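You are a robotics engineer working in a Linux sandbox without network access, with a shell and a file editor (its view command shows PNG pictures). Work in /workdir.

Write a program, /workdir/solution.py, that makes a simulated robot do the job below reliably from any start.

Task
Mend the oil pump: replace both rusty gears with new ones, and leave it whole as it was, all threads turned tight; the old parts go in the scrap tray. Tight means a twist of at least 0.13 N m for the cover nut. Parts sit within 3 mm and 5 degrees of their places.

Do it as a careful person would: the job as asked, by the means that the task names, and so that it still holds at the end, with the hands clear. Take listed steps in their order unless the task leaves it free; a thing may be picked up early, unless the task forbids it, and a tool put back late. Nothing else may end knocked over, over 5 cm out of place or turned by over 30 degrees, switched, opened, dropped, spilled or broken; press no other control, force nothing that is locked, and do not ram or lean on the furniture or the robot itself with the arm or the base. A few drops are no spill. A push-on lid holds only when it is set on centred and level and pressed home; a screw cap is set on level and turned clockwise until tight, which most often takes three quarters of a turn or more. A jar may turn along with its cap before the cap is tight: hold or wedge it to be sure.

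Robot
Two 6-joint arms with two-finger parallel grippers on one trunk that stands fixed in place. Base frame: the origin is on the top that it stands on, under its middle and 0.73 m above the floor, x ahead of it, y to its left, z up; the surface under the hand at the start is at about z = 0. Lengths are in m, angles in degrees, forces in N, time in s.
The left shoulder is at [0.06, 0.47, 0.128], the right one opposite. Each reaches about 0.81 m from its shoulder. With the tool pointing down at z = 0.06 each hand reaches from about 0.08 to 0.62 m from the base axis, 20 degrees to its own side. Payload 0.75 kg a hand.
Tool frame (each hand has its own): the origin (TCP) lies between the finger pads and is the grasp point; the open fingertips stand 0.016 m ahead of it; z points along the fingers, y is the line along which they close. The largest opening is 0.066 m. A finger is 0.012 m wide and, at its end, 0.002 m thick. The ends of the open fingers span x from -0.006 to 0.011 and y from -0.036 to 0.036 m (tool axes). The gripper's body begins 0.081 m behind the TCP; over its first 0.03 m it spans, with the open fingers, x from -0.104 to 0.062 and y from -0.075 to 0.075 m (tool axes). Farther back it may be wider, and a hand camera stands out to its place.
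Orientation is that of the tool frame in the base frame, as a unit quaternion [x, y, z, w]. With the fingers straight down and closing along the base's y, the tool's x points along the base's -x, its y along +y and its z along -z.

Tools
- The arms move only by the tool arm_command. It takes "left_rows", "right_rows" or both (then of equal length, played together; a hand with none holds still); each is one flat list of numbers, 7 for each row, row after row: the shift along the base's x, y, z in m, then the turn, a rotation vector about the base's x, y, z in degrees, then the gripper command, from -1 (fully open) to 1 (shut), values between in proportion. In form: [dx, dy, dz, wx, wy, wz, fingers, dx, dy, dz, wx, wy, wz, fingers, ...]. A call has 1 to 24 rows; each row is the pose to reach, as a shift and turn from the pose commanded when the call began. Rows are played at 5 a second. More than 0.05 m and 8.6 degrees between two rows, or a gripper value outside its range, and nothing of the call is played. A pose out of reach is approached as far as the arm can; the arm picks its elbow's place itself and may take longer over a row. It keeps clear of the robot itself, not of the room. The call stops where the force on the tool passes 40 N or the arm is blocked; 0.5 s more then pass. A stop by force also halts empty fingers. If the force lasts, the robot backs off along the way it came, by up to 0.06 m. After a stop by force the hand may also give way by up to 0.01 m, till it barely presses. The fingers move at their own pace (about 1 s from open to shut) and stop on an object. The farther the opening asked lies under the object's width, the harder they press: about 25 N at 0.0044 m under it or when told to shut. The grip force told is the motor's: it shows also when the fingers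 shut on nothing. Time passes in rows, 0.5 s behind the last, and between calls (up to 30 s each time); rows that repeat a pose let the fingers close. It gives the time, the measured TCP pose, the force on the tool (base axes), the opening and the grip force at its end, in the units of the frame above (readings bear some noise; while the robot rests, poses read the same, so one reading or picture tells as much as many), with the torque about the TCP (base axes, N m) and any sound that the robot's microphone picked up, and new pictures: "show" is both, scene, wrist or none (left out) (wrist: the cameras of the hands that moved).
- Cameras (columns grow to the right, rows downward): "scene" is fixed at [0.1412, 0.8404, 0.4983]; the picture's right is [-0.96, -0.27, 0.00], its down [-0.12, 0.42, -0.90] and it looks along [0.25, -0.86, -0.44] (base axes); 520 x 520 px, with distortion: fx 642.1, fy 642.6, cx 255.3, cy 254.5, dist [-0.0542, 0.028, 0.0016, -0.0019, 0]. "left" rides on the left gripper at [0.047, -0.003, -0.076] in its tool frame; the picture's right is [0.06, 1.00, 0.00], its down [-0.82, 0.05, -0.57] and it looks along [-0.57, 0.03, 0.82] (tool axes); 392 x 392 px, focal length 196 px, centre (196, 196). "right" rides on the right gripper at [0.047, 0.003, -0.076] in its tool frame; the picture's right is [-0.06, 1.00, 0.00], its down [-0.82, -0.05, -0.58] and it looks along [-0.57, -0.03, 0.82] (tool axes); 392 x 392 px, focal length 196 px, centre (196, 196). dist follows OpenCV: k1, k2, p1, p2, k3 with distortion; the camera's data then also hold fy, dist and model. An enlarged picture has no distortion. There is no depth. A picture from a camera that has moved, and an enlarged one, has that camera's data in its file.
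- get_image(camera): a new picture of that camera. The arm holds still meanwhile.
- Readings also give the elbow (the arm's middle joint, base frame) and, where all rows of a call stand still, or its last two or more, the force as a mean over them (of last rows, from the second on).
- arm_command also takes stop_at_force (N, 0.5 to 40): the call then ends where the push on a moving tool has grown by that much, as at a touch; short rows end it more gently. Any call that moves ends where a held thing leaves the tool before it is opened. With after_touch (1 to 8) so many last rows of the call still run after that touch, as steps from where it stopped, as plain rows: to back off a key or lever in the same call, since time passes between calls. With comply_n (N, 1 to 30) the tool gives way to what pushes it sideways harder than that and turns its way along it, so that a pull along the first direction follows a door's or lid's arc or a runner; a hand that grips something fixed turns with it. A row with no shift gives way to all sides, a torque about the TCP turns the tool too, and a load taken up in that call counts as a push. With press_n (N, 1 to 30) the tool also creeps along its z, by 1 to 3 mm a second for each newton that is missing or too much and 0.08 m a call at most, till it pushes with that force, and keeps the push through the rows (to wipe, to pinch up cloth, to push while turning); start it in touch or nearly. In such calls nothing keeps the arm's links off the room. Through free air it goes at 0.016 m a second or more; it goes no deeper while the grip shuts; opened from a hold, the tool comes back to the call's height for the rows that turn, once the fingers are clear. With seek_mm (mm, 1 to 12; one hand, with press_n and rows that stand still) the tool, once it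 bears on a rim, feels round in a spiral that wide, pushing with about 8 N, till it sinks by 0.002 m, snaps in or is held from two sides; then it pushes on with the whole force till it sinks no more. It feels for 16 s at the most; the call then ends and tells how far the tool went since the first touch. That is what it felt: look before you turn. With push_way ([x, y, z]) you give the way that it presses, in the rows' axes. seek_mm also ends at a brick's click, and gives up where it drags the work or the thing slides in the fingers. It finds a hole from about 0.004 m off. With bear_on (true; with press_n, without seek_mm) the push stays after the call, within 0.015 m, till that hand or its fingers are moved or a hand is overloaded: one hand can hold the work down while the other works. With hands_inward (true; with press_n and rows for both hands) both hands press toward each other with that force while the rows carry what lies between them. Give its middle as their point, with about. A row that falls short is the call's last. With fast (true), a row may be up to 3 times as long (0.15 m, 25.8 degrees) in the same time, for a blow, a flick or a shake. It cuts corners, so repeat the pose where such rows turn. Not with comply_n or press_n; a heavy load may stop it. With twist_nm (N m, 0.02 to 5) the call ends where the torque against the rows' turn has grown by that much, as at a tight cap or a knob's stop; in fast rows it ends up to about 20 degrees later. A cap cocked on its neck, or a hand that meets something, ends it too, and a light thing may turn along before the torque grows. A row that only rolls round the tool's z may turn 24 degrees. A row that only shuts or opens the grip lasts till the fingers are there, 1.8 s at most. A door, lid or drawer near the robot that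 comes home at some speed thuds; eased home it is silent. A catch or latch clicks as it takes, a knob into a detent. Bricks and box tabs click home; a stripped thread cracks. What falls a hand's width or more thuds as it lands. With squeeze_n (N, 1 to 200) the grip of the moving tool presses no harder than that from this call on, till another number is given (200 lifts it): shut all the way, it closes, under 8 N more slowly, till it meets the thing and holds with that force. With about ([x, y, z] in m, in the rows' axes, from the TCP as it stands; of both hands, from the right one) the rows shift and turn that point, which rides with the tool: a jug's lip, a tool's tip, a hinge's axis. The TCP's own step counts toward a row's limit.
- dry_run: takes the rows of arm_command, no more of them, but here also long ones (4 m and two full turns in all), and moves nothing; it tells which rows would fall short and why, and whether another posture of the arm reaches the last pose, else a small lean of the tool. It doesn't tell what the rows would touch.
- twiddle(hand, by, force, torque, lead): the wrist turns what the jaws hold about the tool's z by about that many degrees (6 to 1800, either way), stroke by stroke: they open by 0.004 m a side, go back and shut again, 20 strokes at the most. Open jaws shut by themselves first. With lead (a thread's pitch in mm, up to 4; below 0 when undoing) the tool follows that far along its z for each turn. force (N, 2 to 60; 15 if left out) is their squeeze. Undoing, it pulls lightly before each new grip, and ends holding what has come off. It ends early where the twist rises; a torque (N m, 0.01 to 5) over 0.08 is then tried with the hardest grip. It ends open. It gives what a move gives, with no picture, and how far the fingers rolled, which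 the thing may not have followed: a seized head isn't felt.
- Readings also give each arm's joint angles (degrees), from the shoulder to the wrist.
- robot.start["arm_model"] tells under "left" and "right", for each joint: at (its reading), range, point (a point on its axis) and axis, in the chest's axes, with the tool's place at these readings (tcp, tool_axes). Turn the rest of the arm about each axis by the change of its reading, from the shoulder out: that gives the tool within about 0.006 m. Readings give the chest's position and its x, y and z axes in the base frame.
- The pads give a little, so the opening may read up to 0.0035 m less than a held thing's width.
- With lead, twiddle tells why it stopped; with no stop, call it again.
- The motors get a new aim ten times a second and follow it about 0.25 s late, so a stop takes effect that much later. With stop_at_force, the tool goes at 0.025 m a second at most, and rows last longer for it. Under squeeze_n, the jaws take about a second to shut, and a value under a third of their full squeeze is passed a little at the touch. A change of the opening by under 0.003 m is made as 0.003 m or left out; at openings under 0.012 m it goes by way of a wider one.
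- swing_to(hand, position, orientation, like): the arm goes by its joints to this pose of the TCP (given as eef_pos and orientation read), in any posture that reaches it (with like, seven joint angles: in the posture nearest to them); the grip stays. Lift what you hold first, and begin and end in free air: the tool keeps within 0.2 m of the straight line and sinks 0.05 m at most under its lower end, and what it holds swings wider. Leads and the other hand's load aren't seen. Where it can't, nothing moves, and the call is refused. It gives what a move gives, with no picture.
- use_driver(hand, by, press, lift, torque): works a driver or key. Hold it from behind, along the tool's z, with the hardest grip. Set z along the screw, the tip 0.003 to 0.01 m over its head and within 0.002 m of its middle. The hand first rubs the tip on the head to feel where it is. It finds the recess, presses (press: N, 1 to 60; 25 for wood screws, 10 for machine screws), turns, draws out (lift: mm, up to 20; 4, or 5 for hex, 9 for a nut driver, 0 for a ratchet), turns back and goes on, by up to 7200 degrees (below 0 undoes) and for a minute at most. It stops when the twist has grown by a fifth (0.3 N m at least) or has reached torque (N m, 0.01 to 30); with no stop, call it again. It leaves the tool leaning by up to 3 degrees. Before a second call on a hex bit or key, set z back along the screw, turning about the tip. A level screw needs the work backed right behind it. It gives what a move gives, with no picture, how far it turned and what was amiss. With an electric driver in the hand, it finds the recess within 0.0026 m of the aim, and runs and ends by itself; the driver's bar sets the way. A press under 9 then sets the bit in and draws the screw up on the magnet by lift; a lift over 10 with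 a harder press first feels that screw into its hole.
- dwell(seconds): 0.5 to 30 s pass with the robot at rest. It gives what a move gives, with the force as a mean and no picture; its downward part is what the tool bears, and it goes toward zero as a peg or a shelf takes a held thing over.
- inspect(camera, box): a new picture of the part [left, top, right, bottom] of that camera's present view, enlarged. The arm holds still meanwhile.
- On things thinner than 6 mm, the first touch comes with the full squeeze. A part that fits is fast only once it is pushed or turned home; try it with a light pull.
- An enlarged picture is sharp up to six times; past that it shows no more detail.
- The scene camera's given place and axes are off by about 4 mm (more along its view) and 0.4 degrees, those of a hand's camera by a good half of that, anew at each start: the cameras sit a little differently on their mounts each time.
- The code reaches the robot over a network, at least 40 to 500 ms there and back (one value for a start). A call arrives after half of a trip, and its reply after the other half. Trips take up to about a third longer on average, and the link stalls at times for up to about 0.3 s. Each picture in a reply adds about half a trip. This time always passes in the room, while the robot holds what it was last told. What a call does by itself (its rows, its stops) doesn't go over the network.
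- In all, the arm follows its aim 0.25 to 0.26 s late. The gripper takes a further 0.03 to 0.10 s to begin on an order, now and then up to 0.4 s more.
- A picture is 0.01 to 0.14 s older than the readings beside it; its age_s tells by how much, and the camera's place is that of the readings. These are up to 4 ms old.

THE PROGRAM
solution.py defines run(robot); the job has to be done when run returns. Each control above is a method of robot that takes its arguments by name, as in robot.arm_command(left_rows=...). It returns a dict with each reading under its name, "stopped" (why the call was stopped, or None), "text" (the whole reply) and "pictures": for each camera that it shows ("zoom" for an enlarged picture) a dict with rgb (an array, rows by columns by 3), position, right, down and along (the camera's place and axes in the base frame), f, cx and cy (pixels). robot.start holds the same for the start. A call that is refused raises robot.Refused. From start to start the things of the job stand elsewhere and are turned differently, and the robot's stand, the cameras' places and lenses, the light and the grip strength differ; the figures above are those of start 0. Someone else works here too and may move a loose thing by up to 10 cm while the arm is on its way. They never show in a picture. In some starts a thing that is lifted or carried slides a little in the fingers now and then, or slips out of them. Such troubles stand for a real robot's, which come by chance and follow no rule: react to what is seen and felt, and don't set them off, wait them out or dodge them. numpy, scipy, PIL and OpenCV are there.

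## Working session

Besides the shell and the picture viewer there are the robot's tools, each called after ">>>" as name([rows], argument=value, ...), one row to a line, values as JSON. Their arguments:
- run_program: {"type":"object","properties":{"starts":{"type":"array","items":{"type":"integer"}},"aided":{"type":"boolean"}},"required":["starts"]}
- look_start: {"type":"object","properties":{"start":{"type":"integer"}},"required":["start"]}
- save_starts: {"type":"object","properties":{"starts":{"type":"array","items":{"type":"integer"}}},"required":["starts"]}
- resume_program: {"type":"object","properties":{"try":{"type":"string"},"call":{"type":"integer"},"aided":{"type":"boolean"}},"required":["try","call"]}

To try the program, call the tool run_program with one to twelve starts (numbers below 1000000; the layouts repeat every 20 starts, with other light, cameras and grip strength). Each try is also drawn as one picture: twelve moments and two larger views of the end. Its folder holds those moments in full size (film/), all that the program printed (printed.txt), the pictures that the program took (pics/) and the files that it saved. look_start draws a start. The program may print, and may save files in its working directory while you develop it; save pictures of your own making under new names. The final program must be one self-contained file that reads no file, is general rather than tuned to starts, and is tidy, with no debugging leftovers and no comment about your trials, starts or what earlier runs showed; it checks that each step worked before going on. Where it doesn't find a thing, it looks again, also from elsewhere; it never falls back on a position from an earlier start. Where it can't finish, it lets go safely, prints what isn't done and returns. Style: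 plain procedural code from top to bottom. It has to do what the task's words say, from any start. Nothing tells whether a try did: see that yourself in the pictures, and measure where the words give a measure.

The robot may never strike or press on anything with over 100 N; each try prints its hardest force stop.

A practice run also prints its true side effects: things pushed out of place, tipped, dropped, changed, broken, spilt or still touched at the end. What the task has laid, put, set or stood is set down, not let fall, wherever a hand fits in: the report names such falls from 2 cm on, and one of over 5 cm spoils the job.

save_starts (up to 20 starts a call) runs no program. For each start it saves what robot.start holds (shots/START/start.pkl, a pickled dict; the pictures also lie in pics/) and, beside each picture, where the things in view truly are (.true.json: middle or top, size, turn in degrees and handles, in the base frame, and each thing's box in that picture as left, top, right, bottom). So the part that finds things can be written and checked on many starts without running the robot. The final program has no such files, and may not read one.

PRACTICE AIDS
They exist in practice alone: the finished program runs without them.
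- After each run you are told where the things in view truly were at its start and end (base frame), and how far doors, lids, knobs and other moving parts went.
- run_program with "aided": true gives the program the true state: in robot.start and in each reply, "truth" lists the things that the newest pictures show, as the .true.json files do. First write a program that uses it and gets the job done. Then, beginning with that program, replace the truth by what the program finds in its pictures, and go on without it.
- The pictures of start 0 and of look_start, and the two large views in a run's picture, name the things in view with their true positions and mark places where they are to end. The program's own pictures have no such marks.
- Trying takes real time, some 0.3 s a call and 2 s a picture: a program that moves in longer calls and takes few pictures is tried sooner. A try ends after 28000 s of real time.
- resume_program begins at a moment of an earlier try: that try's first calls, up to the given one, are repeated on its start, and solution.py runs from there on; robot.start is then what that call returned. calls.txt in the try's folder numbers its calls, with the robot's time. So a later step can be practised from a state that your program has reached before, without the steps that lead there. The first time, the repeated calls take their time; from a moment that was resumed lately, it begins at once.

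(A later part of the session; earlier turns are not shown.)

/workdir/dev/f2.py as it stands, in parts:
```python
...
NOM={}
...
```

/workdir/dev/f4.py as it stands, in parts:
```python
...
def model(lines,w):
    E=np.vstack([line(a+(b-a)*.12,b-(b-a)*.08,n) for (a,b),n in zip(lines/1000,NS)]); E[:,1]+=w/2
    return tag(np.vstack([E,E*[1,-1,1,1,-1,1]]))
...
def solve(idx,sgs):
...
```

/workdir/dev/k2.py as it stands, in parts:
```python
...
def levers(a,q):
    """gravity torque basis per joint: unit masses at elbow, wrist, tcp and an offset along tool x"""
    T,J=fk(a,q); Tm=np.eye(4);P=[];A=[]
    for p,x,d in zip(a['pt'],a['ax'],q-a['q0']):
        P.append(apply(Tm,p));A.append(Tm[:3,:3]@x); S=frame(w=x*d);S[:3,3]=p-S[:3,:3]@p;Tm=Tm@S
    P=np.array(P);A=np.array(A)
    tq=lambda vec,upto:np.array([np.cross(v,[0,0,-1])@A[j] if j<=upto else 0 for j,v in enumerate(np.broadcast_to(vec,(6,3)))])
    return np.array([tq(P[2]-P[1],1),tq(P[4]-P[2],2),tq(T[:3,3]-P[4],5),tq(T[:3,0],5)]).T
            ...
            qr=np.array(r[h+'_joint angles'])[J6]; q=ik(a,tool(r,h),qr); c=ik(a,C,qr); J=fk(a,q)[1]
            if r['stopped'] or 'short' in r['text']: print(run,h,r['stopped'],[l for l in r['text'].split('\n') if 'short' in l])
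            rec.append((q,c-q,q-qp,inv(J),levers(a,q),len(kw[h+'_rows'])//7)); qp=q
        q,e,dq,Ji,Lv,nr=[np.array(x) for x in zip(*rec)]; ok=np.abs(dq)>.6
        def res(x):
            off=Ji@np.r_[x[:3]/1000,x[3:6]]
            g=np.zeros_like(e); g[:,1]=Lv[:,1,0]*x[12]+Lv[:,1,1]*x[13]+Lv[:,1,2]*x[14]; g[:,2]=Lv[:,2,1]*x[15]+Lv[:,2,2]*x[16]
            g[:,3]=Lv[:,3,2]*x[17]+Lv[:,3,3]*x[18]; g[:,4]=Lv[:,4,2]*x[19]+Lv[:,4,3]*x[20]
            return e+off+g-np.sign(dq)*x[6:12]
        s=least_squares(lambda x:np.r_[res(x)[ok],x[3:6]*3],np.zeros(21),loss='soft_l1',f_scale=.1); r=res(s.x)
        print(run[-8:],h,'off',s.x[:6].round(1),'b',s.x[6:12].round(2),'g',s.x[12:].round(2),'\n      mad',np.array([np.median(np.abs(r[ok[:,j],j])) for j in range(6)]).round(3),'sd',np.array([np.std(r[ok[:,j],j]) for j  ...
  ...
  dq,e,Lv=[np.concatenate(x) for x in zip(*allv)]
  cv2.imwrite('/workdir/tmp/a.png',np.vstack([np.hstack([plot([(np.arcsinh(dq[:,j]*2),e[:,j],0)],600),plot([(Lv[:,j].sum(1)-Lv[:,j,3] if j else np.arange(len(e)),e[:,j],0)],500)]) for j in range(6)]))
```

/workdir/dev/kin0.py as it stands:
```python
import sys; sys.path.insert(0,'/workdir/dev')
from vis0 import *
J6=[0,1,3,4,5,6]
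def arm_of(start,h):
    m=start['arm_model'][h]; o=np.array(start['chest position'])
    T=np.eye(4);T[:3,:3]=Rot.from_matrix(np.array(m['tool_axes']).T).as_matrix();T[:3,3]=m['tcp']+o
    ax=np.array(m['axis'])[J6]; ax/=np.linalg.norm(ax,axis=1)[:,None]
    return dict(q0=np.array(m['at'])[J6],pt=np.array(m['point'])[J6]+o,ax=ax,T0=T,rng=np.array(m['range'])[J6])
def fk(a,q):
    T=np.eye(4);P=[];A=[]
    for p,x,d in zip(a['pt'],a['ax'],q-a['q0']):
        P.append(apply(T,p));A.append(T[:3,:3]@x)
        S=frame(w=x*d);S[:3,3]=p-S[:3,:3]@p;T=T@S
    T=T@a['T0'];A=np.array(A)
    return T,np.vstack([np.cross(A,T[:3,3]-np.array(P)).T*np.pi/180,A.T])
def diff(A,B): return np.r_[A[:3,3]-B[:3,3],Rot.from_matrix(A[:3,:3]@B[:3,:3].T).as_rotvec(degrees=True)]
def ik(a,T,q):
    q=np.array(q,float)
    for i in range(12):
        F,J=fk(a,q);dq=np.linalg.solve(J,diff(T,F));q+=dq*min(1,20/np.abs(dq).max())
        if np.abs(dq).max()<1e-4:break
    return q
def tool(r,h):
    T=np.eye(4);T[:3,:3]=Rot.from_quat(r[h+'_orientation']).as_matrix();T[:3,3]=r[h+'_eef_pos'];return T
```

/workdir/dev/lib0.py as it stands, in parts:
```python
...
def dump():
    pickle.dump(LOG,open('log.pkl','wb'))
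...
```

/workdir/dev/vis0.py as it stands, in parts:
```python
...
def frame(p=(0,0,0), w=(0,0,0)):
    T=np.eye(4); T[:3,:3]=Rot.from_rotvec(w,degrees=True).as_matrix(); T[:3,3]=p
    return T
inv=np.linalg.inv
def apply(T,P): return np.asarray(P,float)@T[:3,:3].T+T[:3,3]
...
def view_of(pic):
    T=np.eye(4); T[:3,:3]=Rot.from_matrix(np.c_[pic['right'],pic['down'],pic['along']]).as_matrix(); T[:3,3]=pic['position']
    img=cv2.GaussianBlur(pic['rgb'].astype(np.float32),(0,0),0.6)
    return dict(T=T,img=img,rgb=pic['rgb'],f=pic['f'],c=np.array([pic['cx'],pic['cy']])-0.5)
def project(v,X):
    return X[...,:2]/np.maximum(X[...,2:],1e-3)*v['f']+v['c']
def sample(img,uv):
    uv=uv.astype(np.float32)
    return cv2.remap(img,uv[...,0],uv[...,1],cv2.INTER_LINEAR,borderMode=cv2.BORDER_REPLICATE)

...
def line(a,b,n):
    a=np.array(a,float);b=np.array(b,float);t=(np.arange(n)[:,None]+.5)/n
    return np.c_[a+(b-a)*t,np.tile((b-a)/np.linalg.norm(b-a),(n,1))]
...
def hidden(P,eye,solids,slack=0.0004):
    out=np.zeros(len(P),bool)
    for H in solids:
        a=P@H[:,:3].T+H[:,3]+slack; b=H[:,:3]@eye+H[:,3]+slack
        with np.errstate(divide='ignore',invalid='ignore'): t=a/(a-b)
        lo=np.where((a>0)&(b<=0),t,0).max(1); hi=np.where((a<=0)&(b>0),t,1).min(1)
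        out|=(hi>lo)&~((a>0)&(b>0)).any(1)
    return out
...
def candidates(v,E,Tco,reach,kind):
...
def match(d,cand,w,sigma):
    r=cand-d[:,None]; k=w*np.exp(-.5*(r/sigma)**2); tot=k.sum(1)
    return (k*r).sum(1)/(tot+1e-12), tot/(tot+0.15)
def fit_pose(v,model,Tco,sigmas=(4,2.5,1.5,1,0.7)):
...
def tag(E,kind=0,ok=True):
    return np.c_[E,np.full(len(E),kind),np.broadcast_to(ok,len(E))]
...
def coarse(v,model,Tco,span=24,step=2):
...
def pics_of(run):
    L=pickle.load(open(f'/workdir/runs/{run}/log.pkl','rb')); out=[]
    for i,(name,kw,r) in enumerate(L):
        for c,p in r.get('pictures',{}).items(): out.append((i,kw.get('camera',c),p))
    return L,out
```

View /workdir/tmp/a.png

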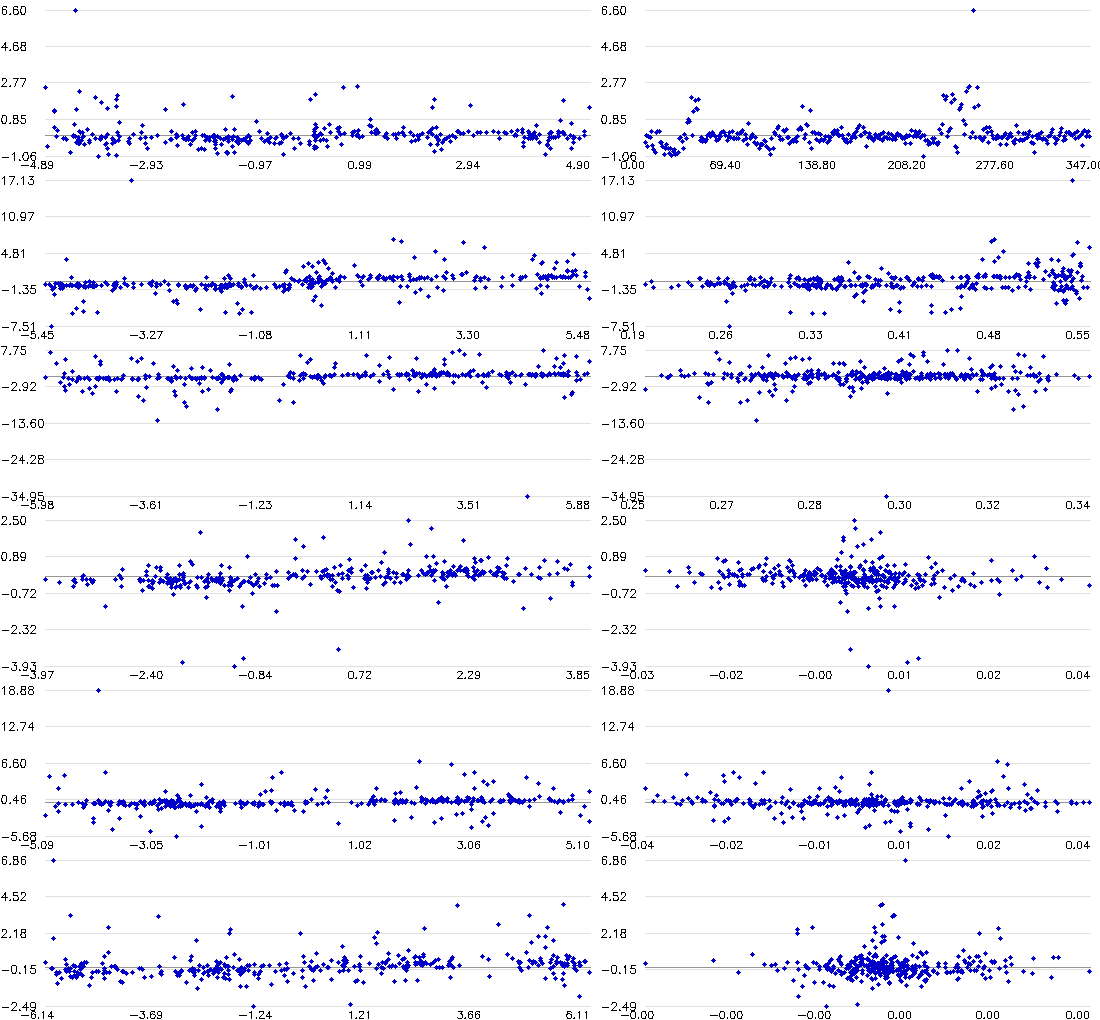

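```bash
cd /workdir/dev; python3 - <<'EOF'
s=open('k2.py').read()
s=s.replace("""print(run,h,r['stopped'],[l for l in r['text'].split('\\n') if 'short' in l])""","break")
s=s.replace("        q,e,dq,Ji","        if len(rec)<25: continue\n        q,e,dq,Ji")
s=s.replace("(Lv[:,j].sum(1)-Lv[:,j,3] if j else np.arange(len(e)),e[:,j],0)],500)","(np.arange(len(e))[dq[:,j]>.6],e[dq[:,j]>.6,j],0),(np.arange(len(e))[dq[:,j]<-.6],e[dq[:,j]<-.6,j],0)],800)")
s=s.replace("np.r_[res(x)[ok],x[3:6]*3]","np.r_[res(x)[ok],x[3:6]*.3,x[12:]*.03]")
open('k2.py','w').write(s)
EOF
python3 k2.py
```

```text
5_start0 left off [-1.9  2.2 -0.2  0.1  0.1 -0.3] b [0.11 0.76 0.56 0.18 0.27 0.19] g [ 2.49  2.53 -1.71 -0.04  2.68  1.97  0.12 -0.58 -0.1 ] 
      mad [0.101 0.063 0.132 0.091 0.134 0.114] sd [0.17 0.2  0.22 0.16 0.2  0.19]
_start15 left off [-1.7  2.8  1.1  0.1  0.2 -0.3] b [0.15 0.65 0.5  0.18 0.14 0.24] g [ 2.71  2.36  6.31  0.11 -2.56  1.36  0.26 -1.09  0.1 ] 
      mad [0.143 0.131 0.102 0.076 0.147 0.184] sd [0.21 0.28 0.23 0.14 0.27 0.27]
_start18 right off [0.1 0.2 1.1 0.1 0.1 0.3] b [0.09 0.72 0.55 0.17 0.25 0.29] g [ 2.53  1.84  0.18  2.2   2.09  3.56 -0.09  0.82  0.15] 
      mad [0.066 0.11  0.111 0.083 0.13  0.097] sd [0.11 0.24 0.35 0.14 0.24 0.18]
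5_start4 right off [-0.9 -1.1  0.2 -0.1  0.1  0.3] b [0.15 0.62 0.46 0.15 0.25 0.24] g [ 2.71  1.84  2.83  1.54 -2.64 -0.16  0.29  2.48  0.44] 
      mad [0.104 0.156 0.117 0.082 0.122 0.141] sd [0.17 0.3  0.23 0.14 0.22 0.2 ]
5_start4 left off [-1.3  3.7  4.6  0.1  0.2 -0.4] b [0.12 0.76 0.79 0.16 0.33 0.23] g [ 2.58  1.64  3.72  3.01 -7.71  5.77  0.32  1.63  0.74] 
      mad [0.105 0.247 0.36  0.097 0.167 0.241] sd [0.19 0.75 1.45 0.16 0.7  0.29]
```

View /workdir/tmp/a.png

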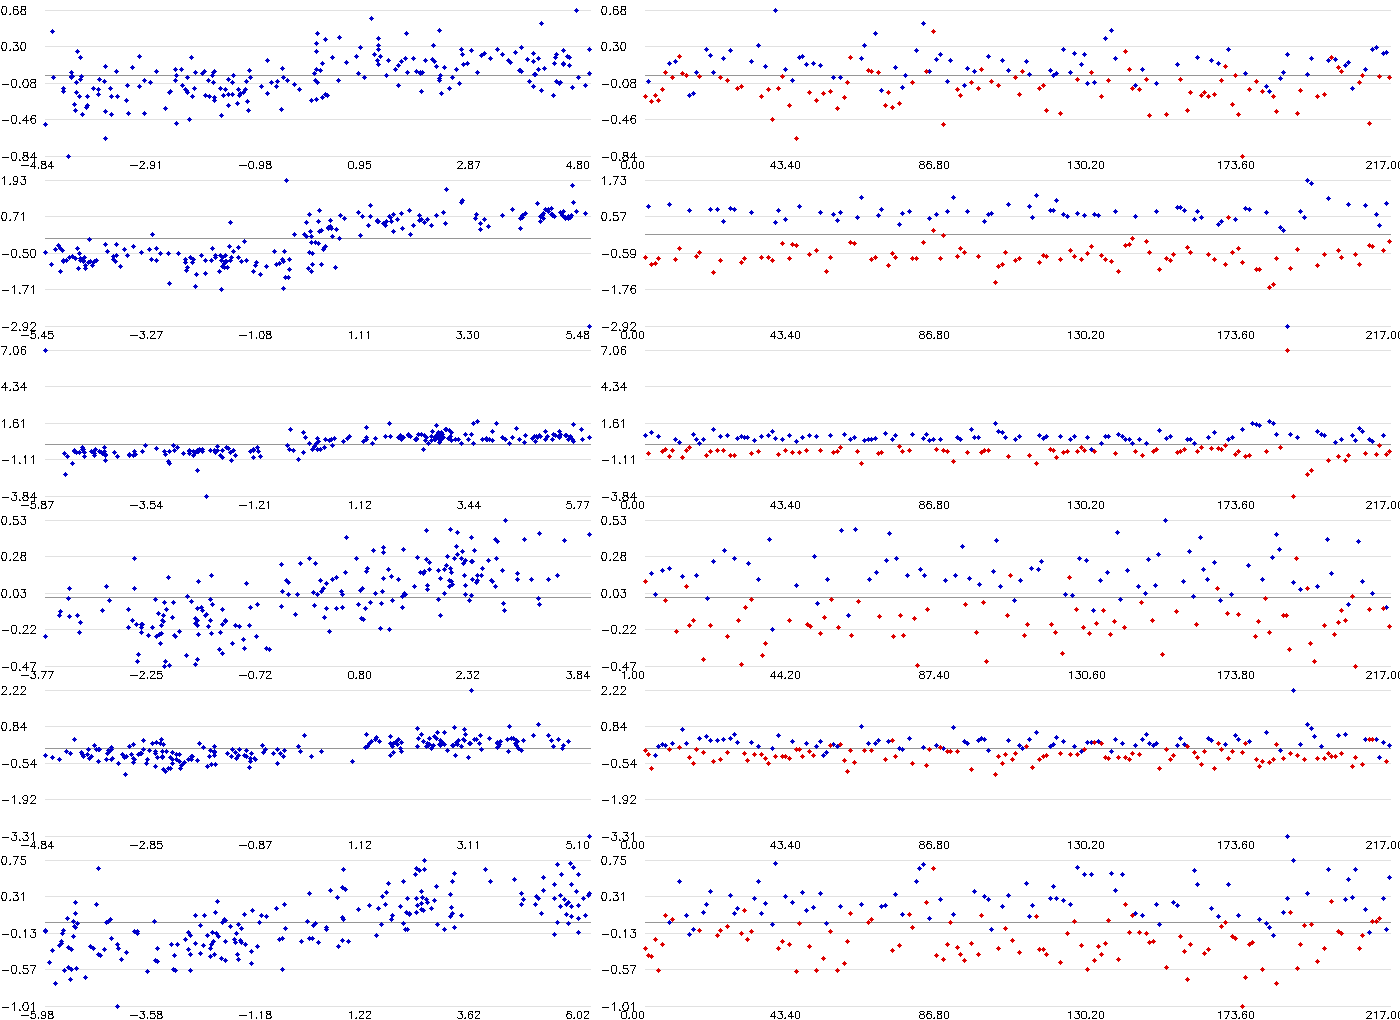

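```bash
cd /workdir
cat > dev/k3.py <<'EOF'
import sys; sys.path.insert(0,'/workdir/dev')
from kin0 import *; import f1,f2,glob
from f2 import NOM,par
from scipy.spatial import ConvexHull
FL=np.array([[7.31,.01,16.43,-1.63,-.09,16.2],[-1.93,-.11,15.91,-24.03,6.07,-44.46],[7.57,2.36,16.2,15.9,20.21,-25],[1.32,1.89,-1.8,-10.47,5.07,-34.51]]).reshape(-1,2,3)/1000
def fmodel(w):
    E=np.vstack([line(a+(b-a)*.12,b-(b-a)*.08,n) for (a,b),n in zip(FL,[6,30,24,12])]); E[:,1]+=w/2
    return tag(np.vstack([E,E*[1,-1,1,1,-1,1]]))
HULL=np.array([[8.5,-1,17],[-3,-1,17],[8.5,3,17],[-3,3,17],[-31,6,-60],[-31,45,-60],[24,45,-60],[24,6,-60]])/1000
def fsolids(w,T):
    return [ConvexHull(apply(T,(HULL+[0,w/2,0])*[1,s,1])).equations for s in(1,-1)]
def mount_of(v,w,M0):
    best=(-1,0); E=fmodel(w); g=cv2.GaussianBlur(np.log(v['img'].mean(2)+15),(0,0),1.2*v['f']/195); Gd=np.dstack([cv2.Sobel(g,5,1,0),cv2.Sobel(g,5,0,1)])
    D=np.stack(np.meshgrid(*[np.arange(-7,7.1,.7)/1000]*3),-1).reshape(-1,3); T=inv(M0)
    X=apply(T,E[:,:3]); uv=project(v,X); t=project(v,X+1e-4*E[:,3:6]@T[:3,:3].T)-uv; t/=np.linalg.norm(t,axis=1)[:,None]
    gg=sample(Gd,project(v,apply(T,E[None,:,:3]+D[:,None]))); sc=np.sqrt(np.abs(gg[...,0]*t[:,1]-gg[...,1]*t[:,0])).mean(1)
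    T=T@frame(D[sc.argmax()])
    for sg in(2,1.5,1,.7):
        n,cand,w_,inside=candidates(v,E,T,int(3*sg+1),E[:,6])
        for it in range(3):
            X=apply(T,E[:,:3]); r,wt=match((n*project(v,X)).sum(1),cand,w_,sg); J=(np.c_[n,-(n*X[:,:2]).sum(1)/X[:,2]]*v['f']/X[:,2:])@T[:3,:3]
            T=T@frame(np.linalg.solve(J.T@(J*wt[:,None]),J.T@(wt*r)))
    return inv(T),wt.mean()
if __name__=='__main__':
  out={}
  for run in sorted(glob.glob('/workdir/runs/005*')):
    L,pics=pics_of(run.split('/')[-1]); st=L[0][2]
    nuts=np.array([t['centre'] for t in st['truth'] if t['name']=='cover nut']); cv=[t for t in st['truth'] if t['name']=='pump cover'][0]
    c=(nuts.sum(0)+cv['centre'])/3; To=frame((c[0],c[1],0),(0,0,cv['yaw']))
    for h in('right','left'):
        a=arm_of(st,h); rec=[]; D=np.eye(4); Ms=[]
        for i,cam,p in pics[3:]:
            if cam!=h: continue
            v=view_of(p); M,qm=mount_of(v,.066,NOM[h]); Ms.append(np.r_[(M[:3,3]-NOM[h][:3,3])*1000,qm])
            Tc=v['T'].copy(); Tc[:3,:3]=D[:3,:3]@Tc[:3,:3]; Tc[:3,3]+=D[:3,3]
            T=inv(Tc)@To; sol=fsolids(.066,inv(M@T))
            def m(e):
                E=f1.model(e,par); E[:,7]*=~hidden(E[:,:3],e,sol); return E
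            T=coarse(v,m,T,span=30); T,q,rms=fit_pose(v,m,T); sol=fsolids(.066,inv(M@T)); T,q,rms=fit_pose(v,m,T,(1.5,1,.7))
            if q>.6:
                Tt=To@inv(T); D[:3,:3]=Tt[:3,:3]@v['T'][:3,:3].T; D[:3,3]=Tt[:3,3]-v['T'][:3,3]
            qj=ik(a,v['T']@inv(NOM[h]),np.array(L[i-1][2][h+'_joint angles'])[J6])
            qprev=np.array(L[i-2][2][h+'_joint angles'])[J6]
            rec.append((qj,inv(T),q,qj-qprev))
        Ms=np.array(Ms); print(run[-8:],h,np.round([r[2] for r in rec],2),'mount',np.median(Ms,0).round(2),Ms.std(0).round(2))
        M=NOM[h].copy(); M[:3,3]+=np.median(Ms,0)[:3]/1000
        out[run,h]=(a,To,M,rec)
  pickle.dump(out,open('/workdir/tmp/kin.pkl','wb'))
EOF
python3 dev/k3.py; cat > dev/k4.py <<'EOF'
import sys; sys.path.insert(0,'/workdir/dev')
from kin0 import *; from k2 import levers
from scipy.optimize import least_squares
out=pickle.load(open('/workdir/tmp/kin.pkl','rb'))
for level in (0,1,2,3):
  print('level',level)
  for (run,h),(a,To,M,rec) in out.items():
    rec=[r for r in rec if r[2]>.6]; Lv=[levers(a,r[0]) for r in rec]
    def res(x):
        R=[]; P=To@frame((x[0]/1000,x[1]/1000,0),(0,0,x[2])); Mm=M@frame(x[3:6]/1000,x[6:9])
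        for (q,Tpc,_,dq),l in zip(rec,Lv):
            d=x[9:15].copy()
            if level>0: d[1]+=x[15]*(l[1,0]*1.3+l[1,1]); d[2]+=x[16]*l[2,1]; d[3]+=x[17]*l[3,2]+x[18]*l[3,3]; d[4]+=x[19]*l[4,2]+x[20]*l[4,3]
            if level>1: d+=x[21:27]*np.sign(dq)
            T=fk(a,q+d)[0]
            if level>2: T=frame(x[27:30]/1000,x[30:33])@T
            e=diff(P@Tpc@inv(Mm),T); R+=list(e[:3]*1000)+list(e[3:]*3)
        return np.r_[R,x[:2]*.6,x[2]*.6,x[3:6],x[6:9]*2,x[9:15]*.05,x[15:21]*.02,x[21:27]*.3,x[27:30]*.1,x[30:33]*.3]
    s=least_squares(res,np.zeros(33)); e=s.fun[:6*len(rec)].reshape(-1,6)
    print(run[-3:],h[0],'rms',(np.sqrt((e**2).mean(0))/[1,1,1,3,3,3]).round(2),'off',s.x[9:15].round(1),s.x[[[],slice(15,21),slice(21,27),slice(27,33)][level]].round(2), s.x[3:9].round(2) if level==3 else '')
EOF
python3 dev/k4.py
```

```text
5_start0 right [0.78 0.76 0.78 0.75 0.8  0.77 0.79 0.73 0.8  0.75 0.79 0.79] mount [ 1.56  2.02 -4.1   0.83] [0.02 0.03 0.04 0.02]
5_start0 left [0.72 0.74 0.74 0.76 0.74 0.75 0.74 0.74 0.73 0.75 0.73 0.75] mount [ 6.25 -1.53 -2.28  0.81] [0.02 0.01 0.11 0.02]
_start15 right [0.77 0.77 0.77 0.76 0.73 0.76 0.77 0.74 0.76 0.75 0.77 0.78] mount [-0.21  1.65 -0.32  0.78] [0.01 0.03 0.05 0.02]
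_start15 left [0.74 0.71 0.75 0.75 0.74 0.75 0.73 0.73 0.75 0.73 0.76 0.76] mount [-1.54 -0.7   2.78  0.76] [0.01 0.01 0.08 0.01]
_start18 right [0.8  0.78 0.8  0.79 0.79 0.8  0.79 0.79 0.8  0.8  0.8  0.81] mount [-4.73  1.09  1.97  0.75] [0.01 0.02 0.03 0.01]
_start18 left [0.79 0.79 0.78 0.73 0.78 0.78 0.78 0.79 0.79 0.78 0.78 0.74] mount [ 1.24  1.71 -0.25  0.8 ] [0.01 0.01 0.06 0.01]
5_start4 right [0.71 0.77 0.74 0.74 0.79 0.76 0.78 0.76 0.73 0.77 0.77 0.74] mount [-2.06  2.21  1.42  0.75] [0.02 0.03 0.06 0.02]
5_start4 left [0.78 0.78 0.79 0.76 0.75 0.78 0.79 0.78 0.78 0.77 0.79 0.79] mount [-2.92  0.38  3.88  0.75] [0.01 0.   0.04 0.02]
level 0
rt0 r rms [0.41 0.91 1.13 0.1  0.18 0.12] off [ 1.1  0.8 -1.3 -2.7 -1.1  0.7] [] 
rt0 l rms [0.43 0.64 0.55 0.12 0.15 0.06] off [-1.7  0.7 -1.5  3.2  2.3  0.1] [] 
t15 r rms [0.45 1.25 1.6  0.2  0.25 0.12] off [-0.5  0.4 -0.9  2.6 -0.9 -1.5] [] 
t15 l rms [0.26 0.95 0.5  0.11 0.12 0.07] off [-0.5  0.8 -1.1 -0.1  1.5  2. ] [] 
t18 r rms [0.42 1.09 0.6  0.15 0.18 0.11] off [ 0.1  1.2 -1.4 -2.9  2.9  1.7] [] 
t18 l rms [0.26 0.7  2.34 0.53 0.28 0.09] off [-0.7 -0.9  0.9  2.9 -1.6  0.9] [] 
rt4 r rms [0.48 1.03 1.45 0.46 0.22 0.29] off [ 0.3  1.5 -2.2 -2.   2.4 -4.9] [] 
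rt4 l rms [0.31 0.93 0.85 0.09 0.1  0.09] off [-0.5  0.5 -0.8  1.   0.6  0.7] [] 
level 1
rt0 r rms [0.29 0.53 0.85 0.15 0.18 0.15] off [ 1.3 -1.4  0.6 -3.  -1.2  1. ] [ 2.46 -2.46  3.7  -0.37  1.46 -0.06] 
rt0 l rms [0.34 0.42 0.42 0.15 0.17 0.07] off [-1.6 -0.4  2.   3.1  2.4  0.3] [ 1.61 -9.97  2.72 -0.34  0.57 -0.01] 
t15 r rms [0.4  0.62 0.65 0.36 0.17 0.14] off [-0.3 -1.9 -3.6  2.4 -1.3 -1.2] [ 3.07 12.33 -1.55 -0.47 -5.96 -0.51] 
t15 l rms [0.37 0.61 0.37 0.12 0.11 0.08] off [-0.4 -0.3  3.6 -0.2  1.6  2.2] [  1.63 -13.69  -2.09  -0.29  -4.45   0.11] 
t18 r rms [0.33 0.68 0.49 0.18 0.15 0.11] off [ 0.1  0.4  5.5 -2.8  3.3  1.7] [  1.28 -22.99   2.25  -0.15   5.54   0.21] 
t18 l rms [0.36 0.63 1.06 0.22 0.14 0.07] off [ -0.6  -2.3 -22.8   2.8  -0.6   1. ] [ 3.42 76.68  5.85 -0.27 -1.82  0.29] 
rt4 r rms [0.54 0.88 1.34 0.5  0.18 0.31] off [ 0.4  0.7 -4.  -2.1  2.4 -4.9] [ 0.98  7.3  -2.56 -0.37  1.23 -0.19] 
rt4 l rms [0.29 0.44 0.35 0.21 0.05 0.1 ] off [-0.4 -1.  -0.5  1.   0.3  0.9] [ 1.75  0.76  2.71 -0.1   5.68 -0.33] 
level 2
rt0 r rms [0.31 0.47 0.79 0.12 0.17 0.09] off [ 1.3 -0.6  0.9 -2.9 -1.2  0.8] [ 0.04  0.27  0.16 -0.03 -0.03 -0.06] 
rt0 l rms [0.35 0.19 0.41 0.14 0.16 0.08] off [-1.6 -0.3  0.3  3.1  2.6  0.2] [ 0.04  0.07  0.07 -0.   -0.07  0.  ] 
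t15 r rms [0.4  0.65 0.62 0.33 0.13 0.1 ] off [-0.4 -1.7 -4.   2.5 -1.2 -1.5] [ 0.04  0.03  0.01 -0.1  -0.15 -0.03] 
t15 l rms [0.39 0.51 0.37 0.12 0.11 0.08] off [-0.3 -0.2  2.1 -0.2  1.4  2.3] [-0.04  0.12  0.13 -0.01 -0.03 -0.07] 
t18 r rms [0.33 0.67 0.47 0.12 0.15 0.09] off [ 0.2  0.9  3.3 -2.7  3.3  2.1] [-0.09  0.19  0.22 -0.03 -0.02 -0.15] 
t18 l rms [0.3  0.6  1.03 0.22 0.12 0.06] off [ -0.8  -1.8 -20.2   2.9  -1.1   0.8] [ 0.01 -0.25 -0.63 -0.04 -0.39  0.05] 
rt4 r rms [0.47 0.94 1.04 0.44 0.19 0.26] off [ 0.4  1.2 -8.2 -2.2  1.5 -4.9] [-0.06  0.08 -0.08 -0.15 -0.21 -0.27] 
rt4 l rms [0.24 0.42 0.36 0.17 0.05 0.09] off [-0.4 -0.9 -0.8  1.   0.8  0.9] [ 0.01  0.02  0.05 -0.04 -0.09 -0.02] 
level 3
rt0 r rms [0.28 0.41 0.49 0.09 0.1  0.08] off [ 1.5 -0.8 -0.5 -2.4 -2.   0.8] [-0.67 -4.13 -5.76 -1.75  0.52 -0.92] [ 0.34  0.1   0.02  0.13  0.   -0.09]
rt0 l rms [0.33 0.18 0.3  0.08 0.13 0.04] off [-1.2 -0.1 -1.6  3.   1.4  0.2] [-0.41  2.41  2.43  0.69  0.77  0.69] [-0.43 -0.13 -0.21 -0.15  0.01  0.12]
t15 r rms [0.41 0.4  0.47 0.13 0.1  0.07] off [-0.  -0.2 -2.   2.9 -2.9 -1.9] [-1.84 -5.28 -1.08 -2.01  0.63 -2.11] [ 0.28  0.14 -0.19 -0.04  0.02 -0.06]
t15 l rms [0.36 0.5  0.25 0.09 0.1  0.07] off [-0.3  0.3  1.3  0.3  0.4  2.2] [ 0.98  5.31  1.17  0.6  -0.09 -0.25] [-0.33 -0.01 -0.03 -0.01  0.04  0.1 ]
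t18 r rms [0.27 0.54 0.29 0.11 0.1  0.05] off [-0.1 -0.3  2.9 -2.4  2.1  2. ] [ 0.41 -1.21 -2.92 -1.26  0.43  0.25] [ 0.42  0.05  0.05  0.01 -0.22 -0.25]
t18 l rms [0.26 0.64 1.   0.2  0.1  0.07] off [ -0.6  -0.9 -19.7   3.2  -1.9   0.6] [-0.37  3.19 -0.25  0.73  0.13  0.69] [-0.48  0.23  0.22  0.1  -0.12  0.03]
rt4 r rms [0.39 0.75 0.72 0.32 0.14 0.25] off [ 0.6  0.6 -7.4 -1.7 -0.4 -4.7] [-0.82 -5.67 -3.71 -2.53  1.22 -1.19] [ 0.32  0.02 -0.45 -0.22  0.16  0.03]
rt4 l rms [0.26 0.42 0.31 0.09 0.06 0.07] off [-0.2 -0.8  1.2  1.1 -0.4  0.8] [-0.18  3.49  0.13  0.92  0.36  0.55] [ 0.25 -0.13 -0.11 -0.07  0.03 -0.04]
```

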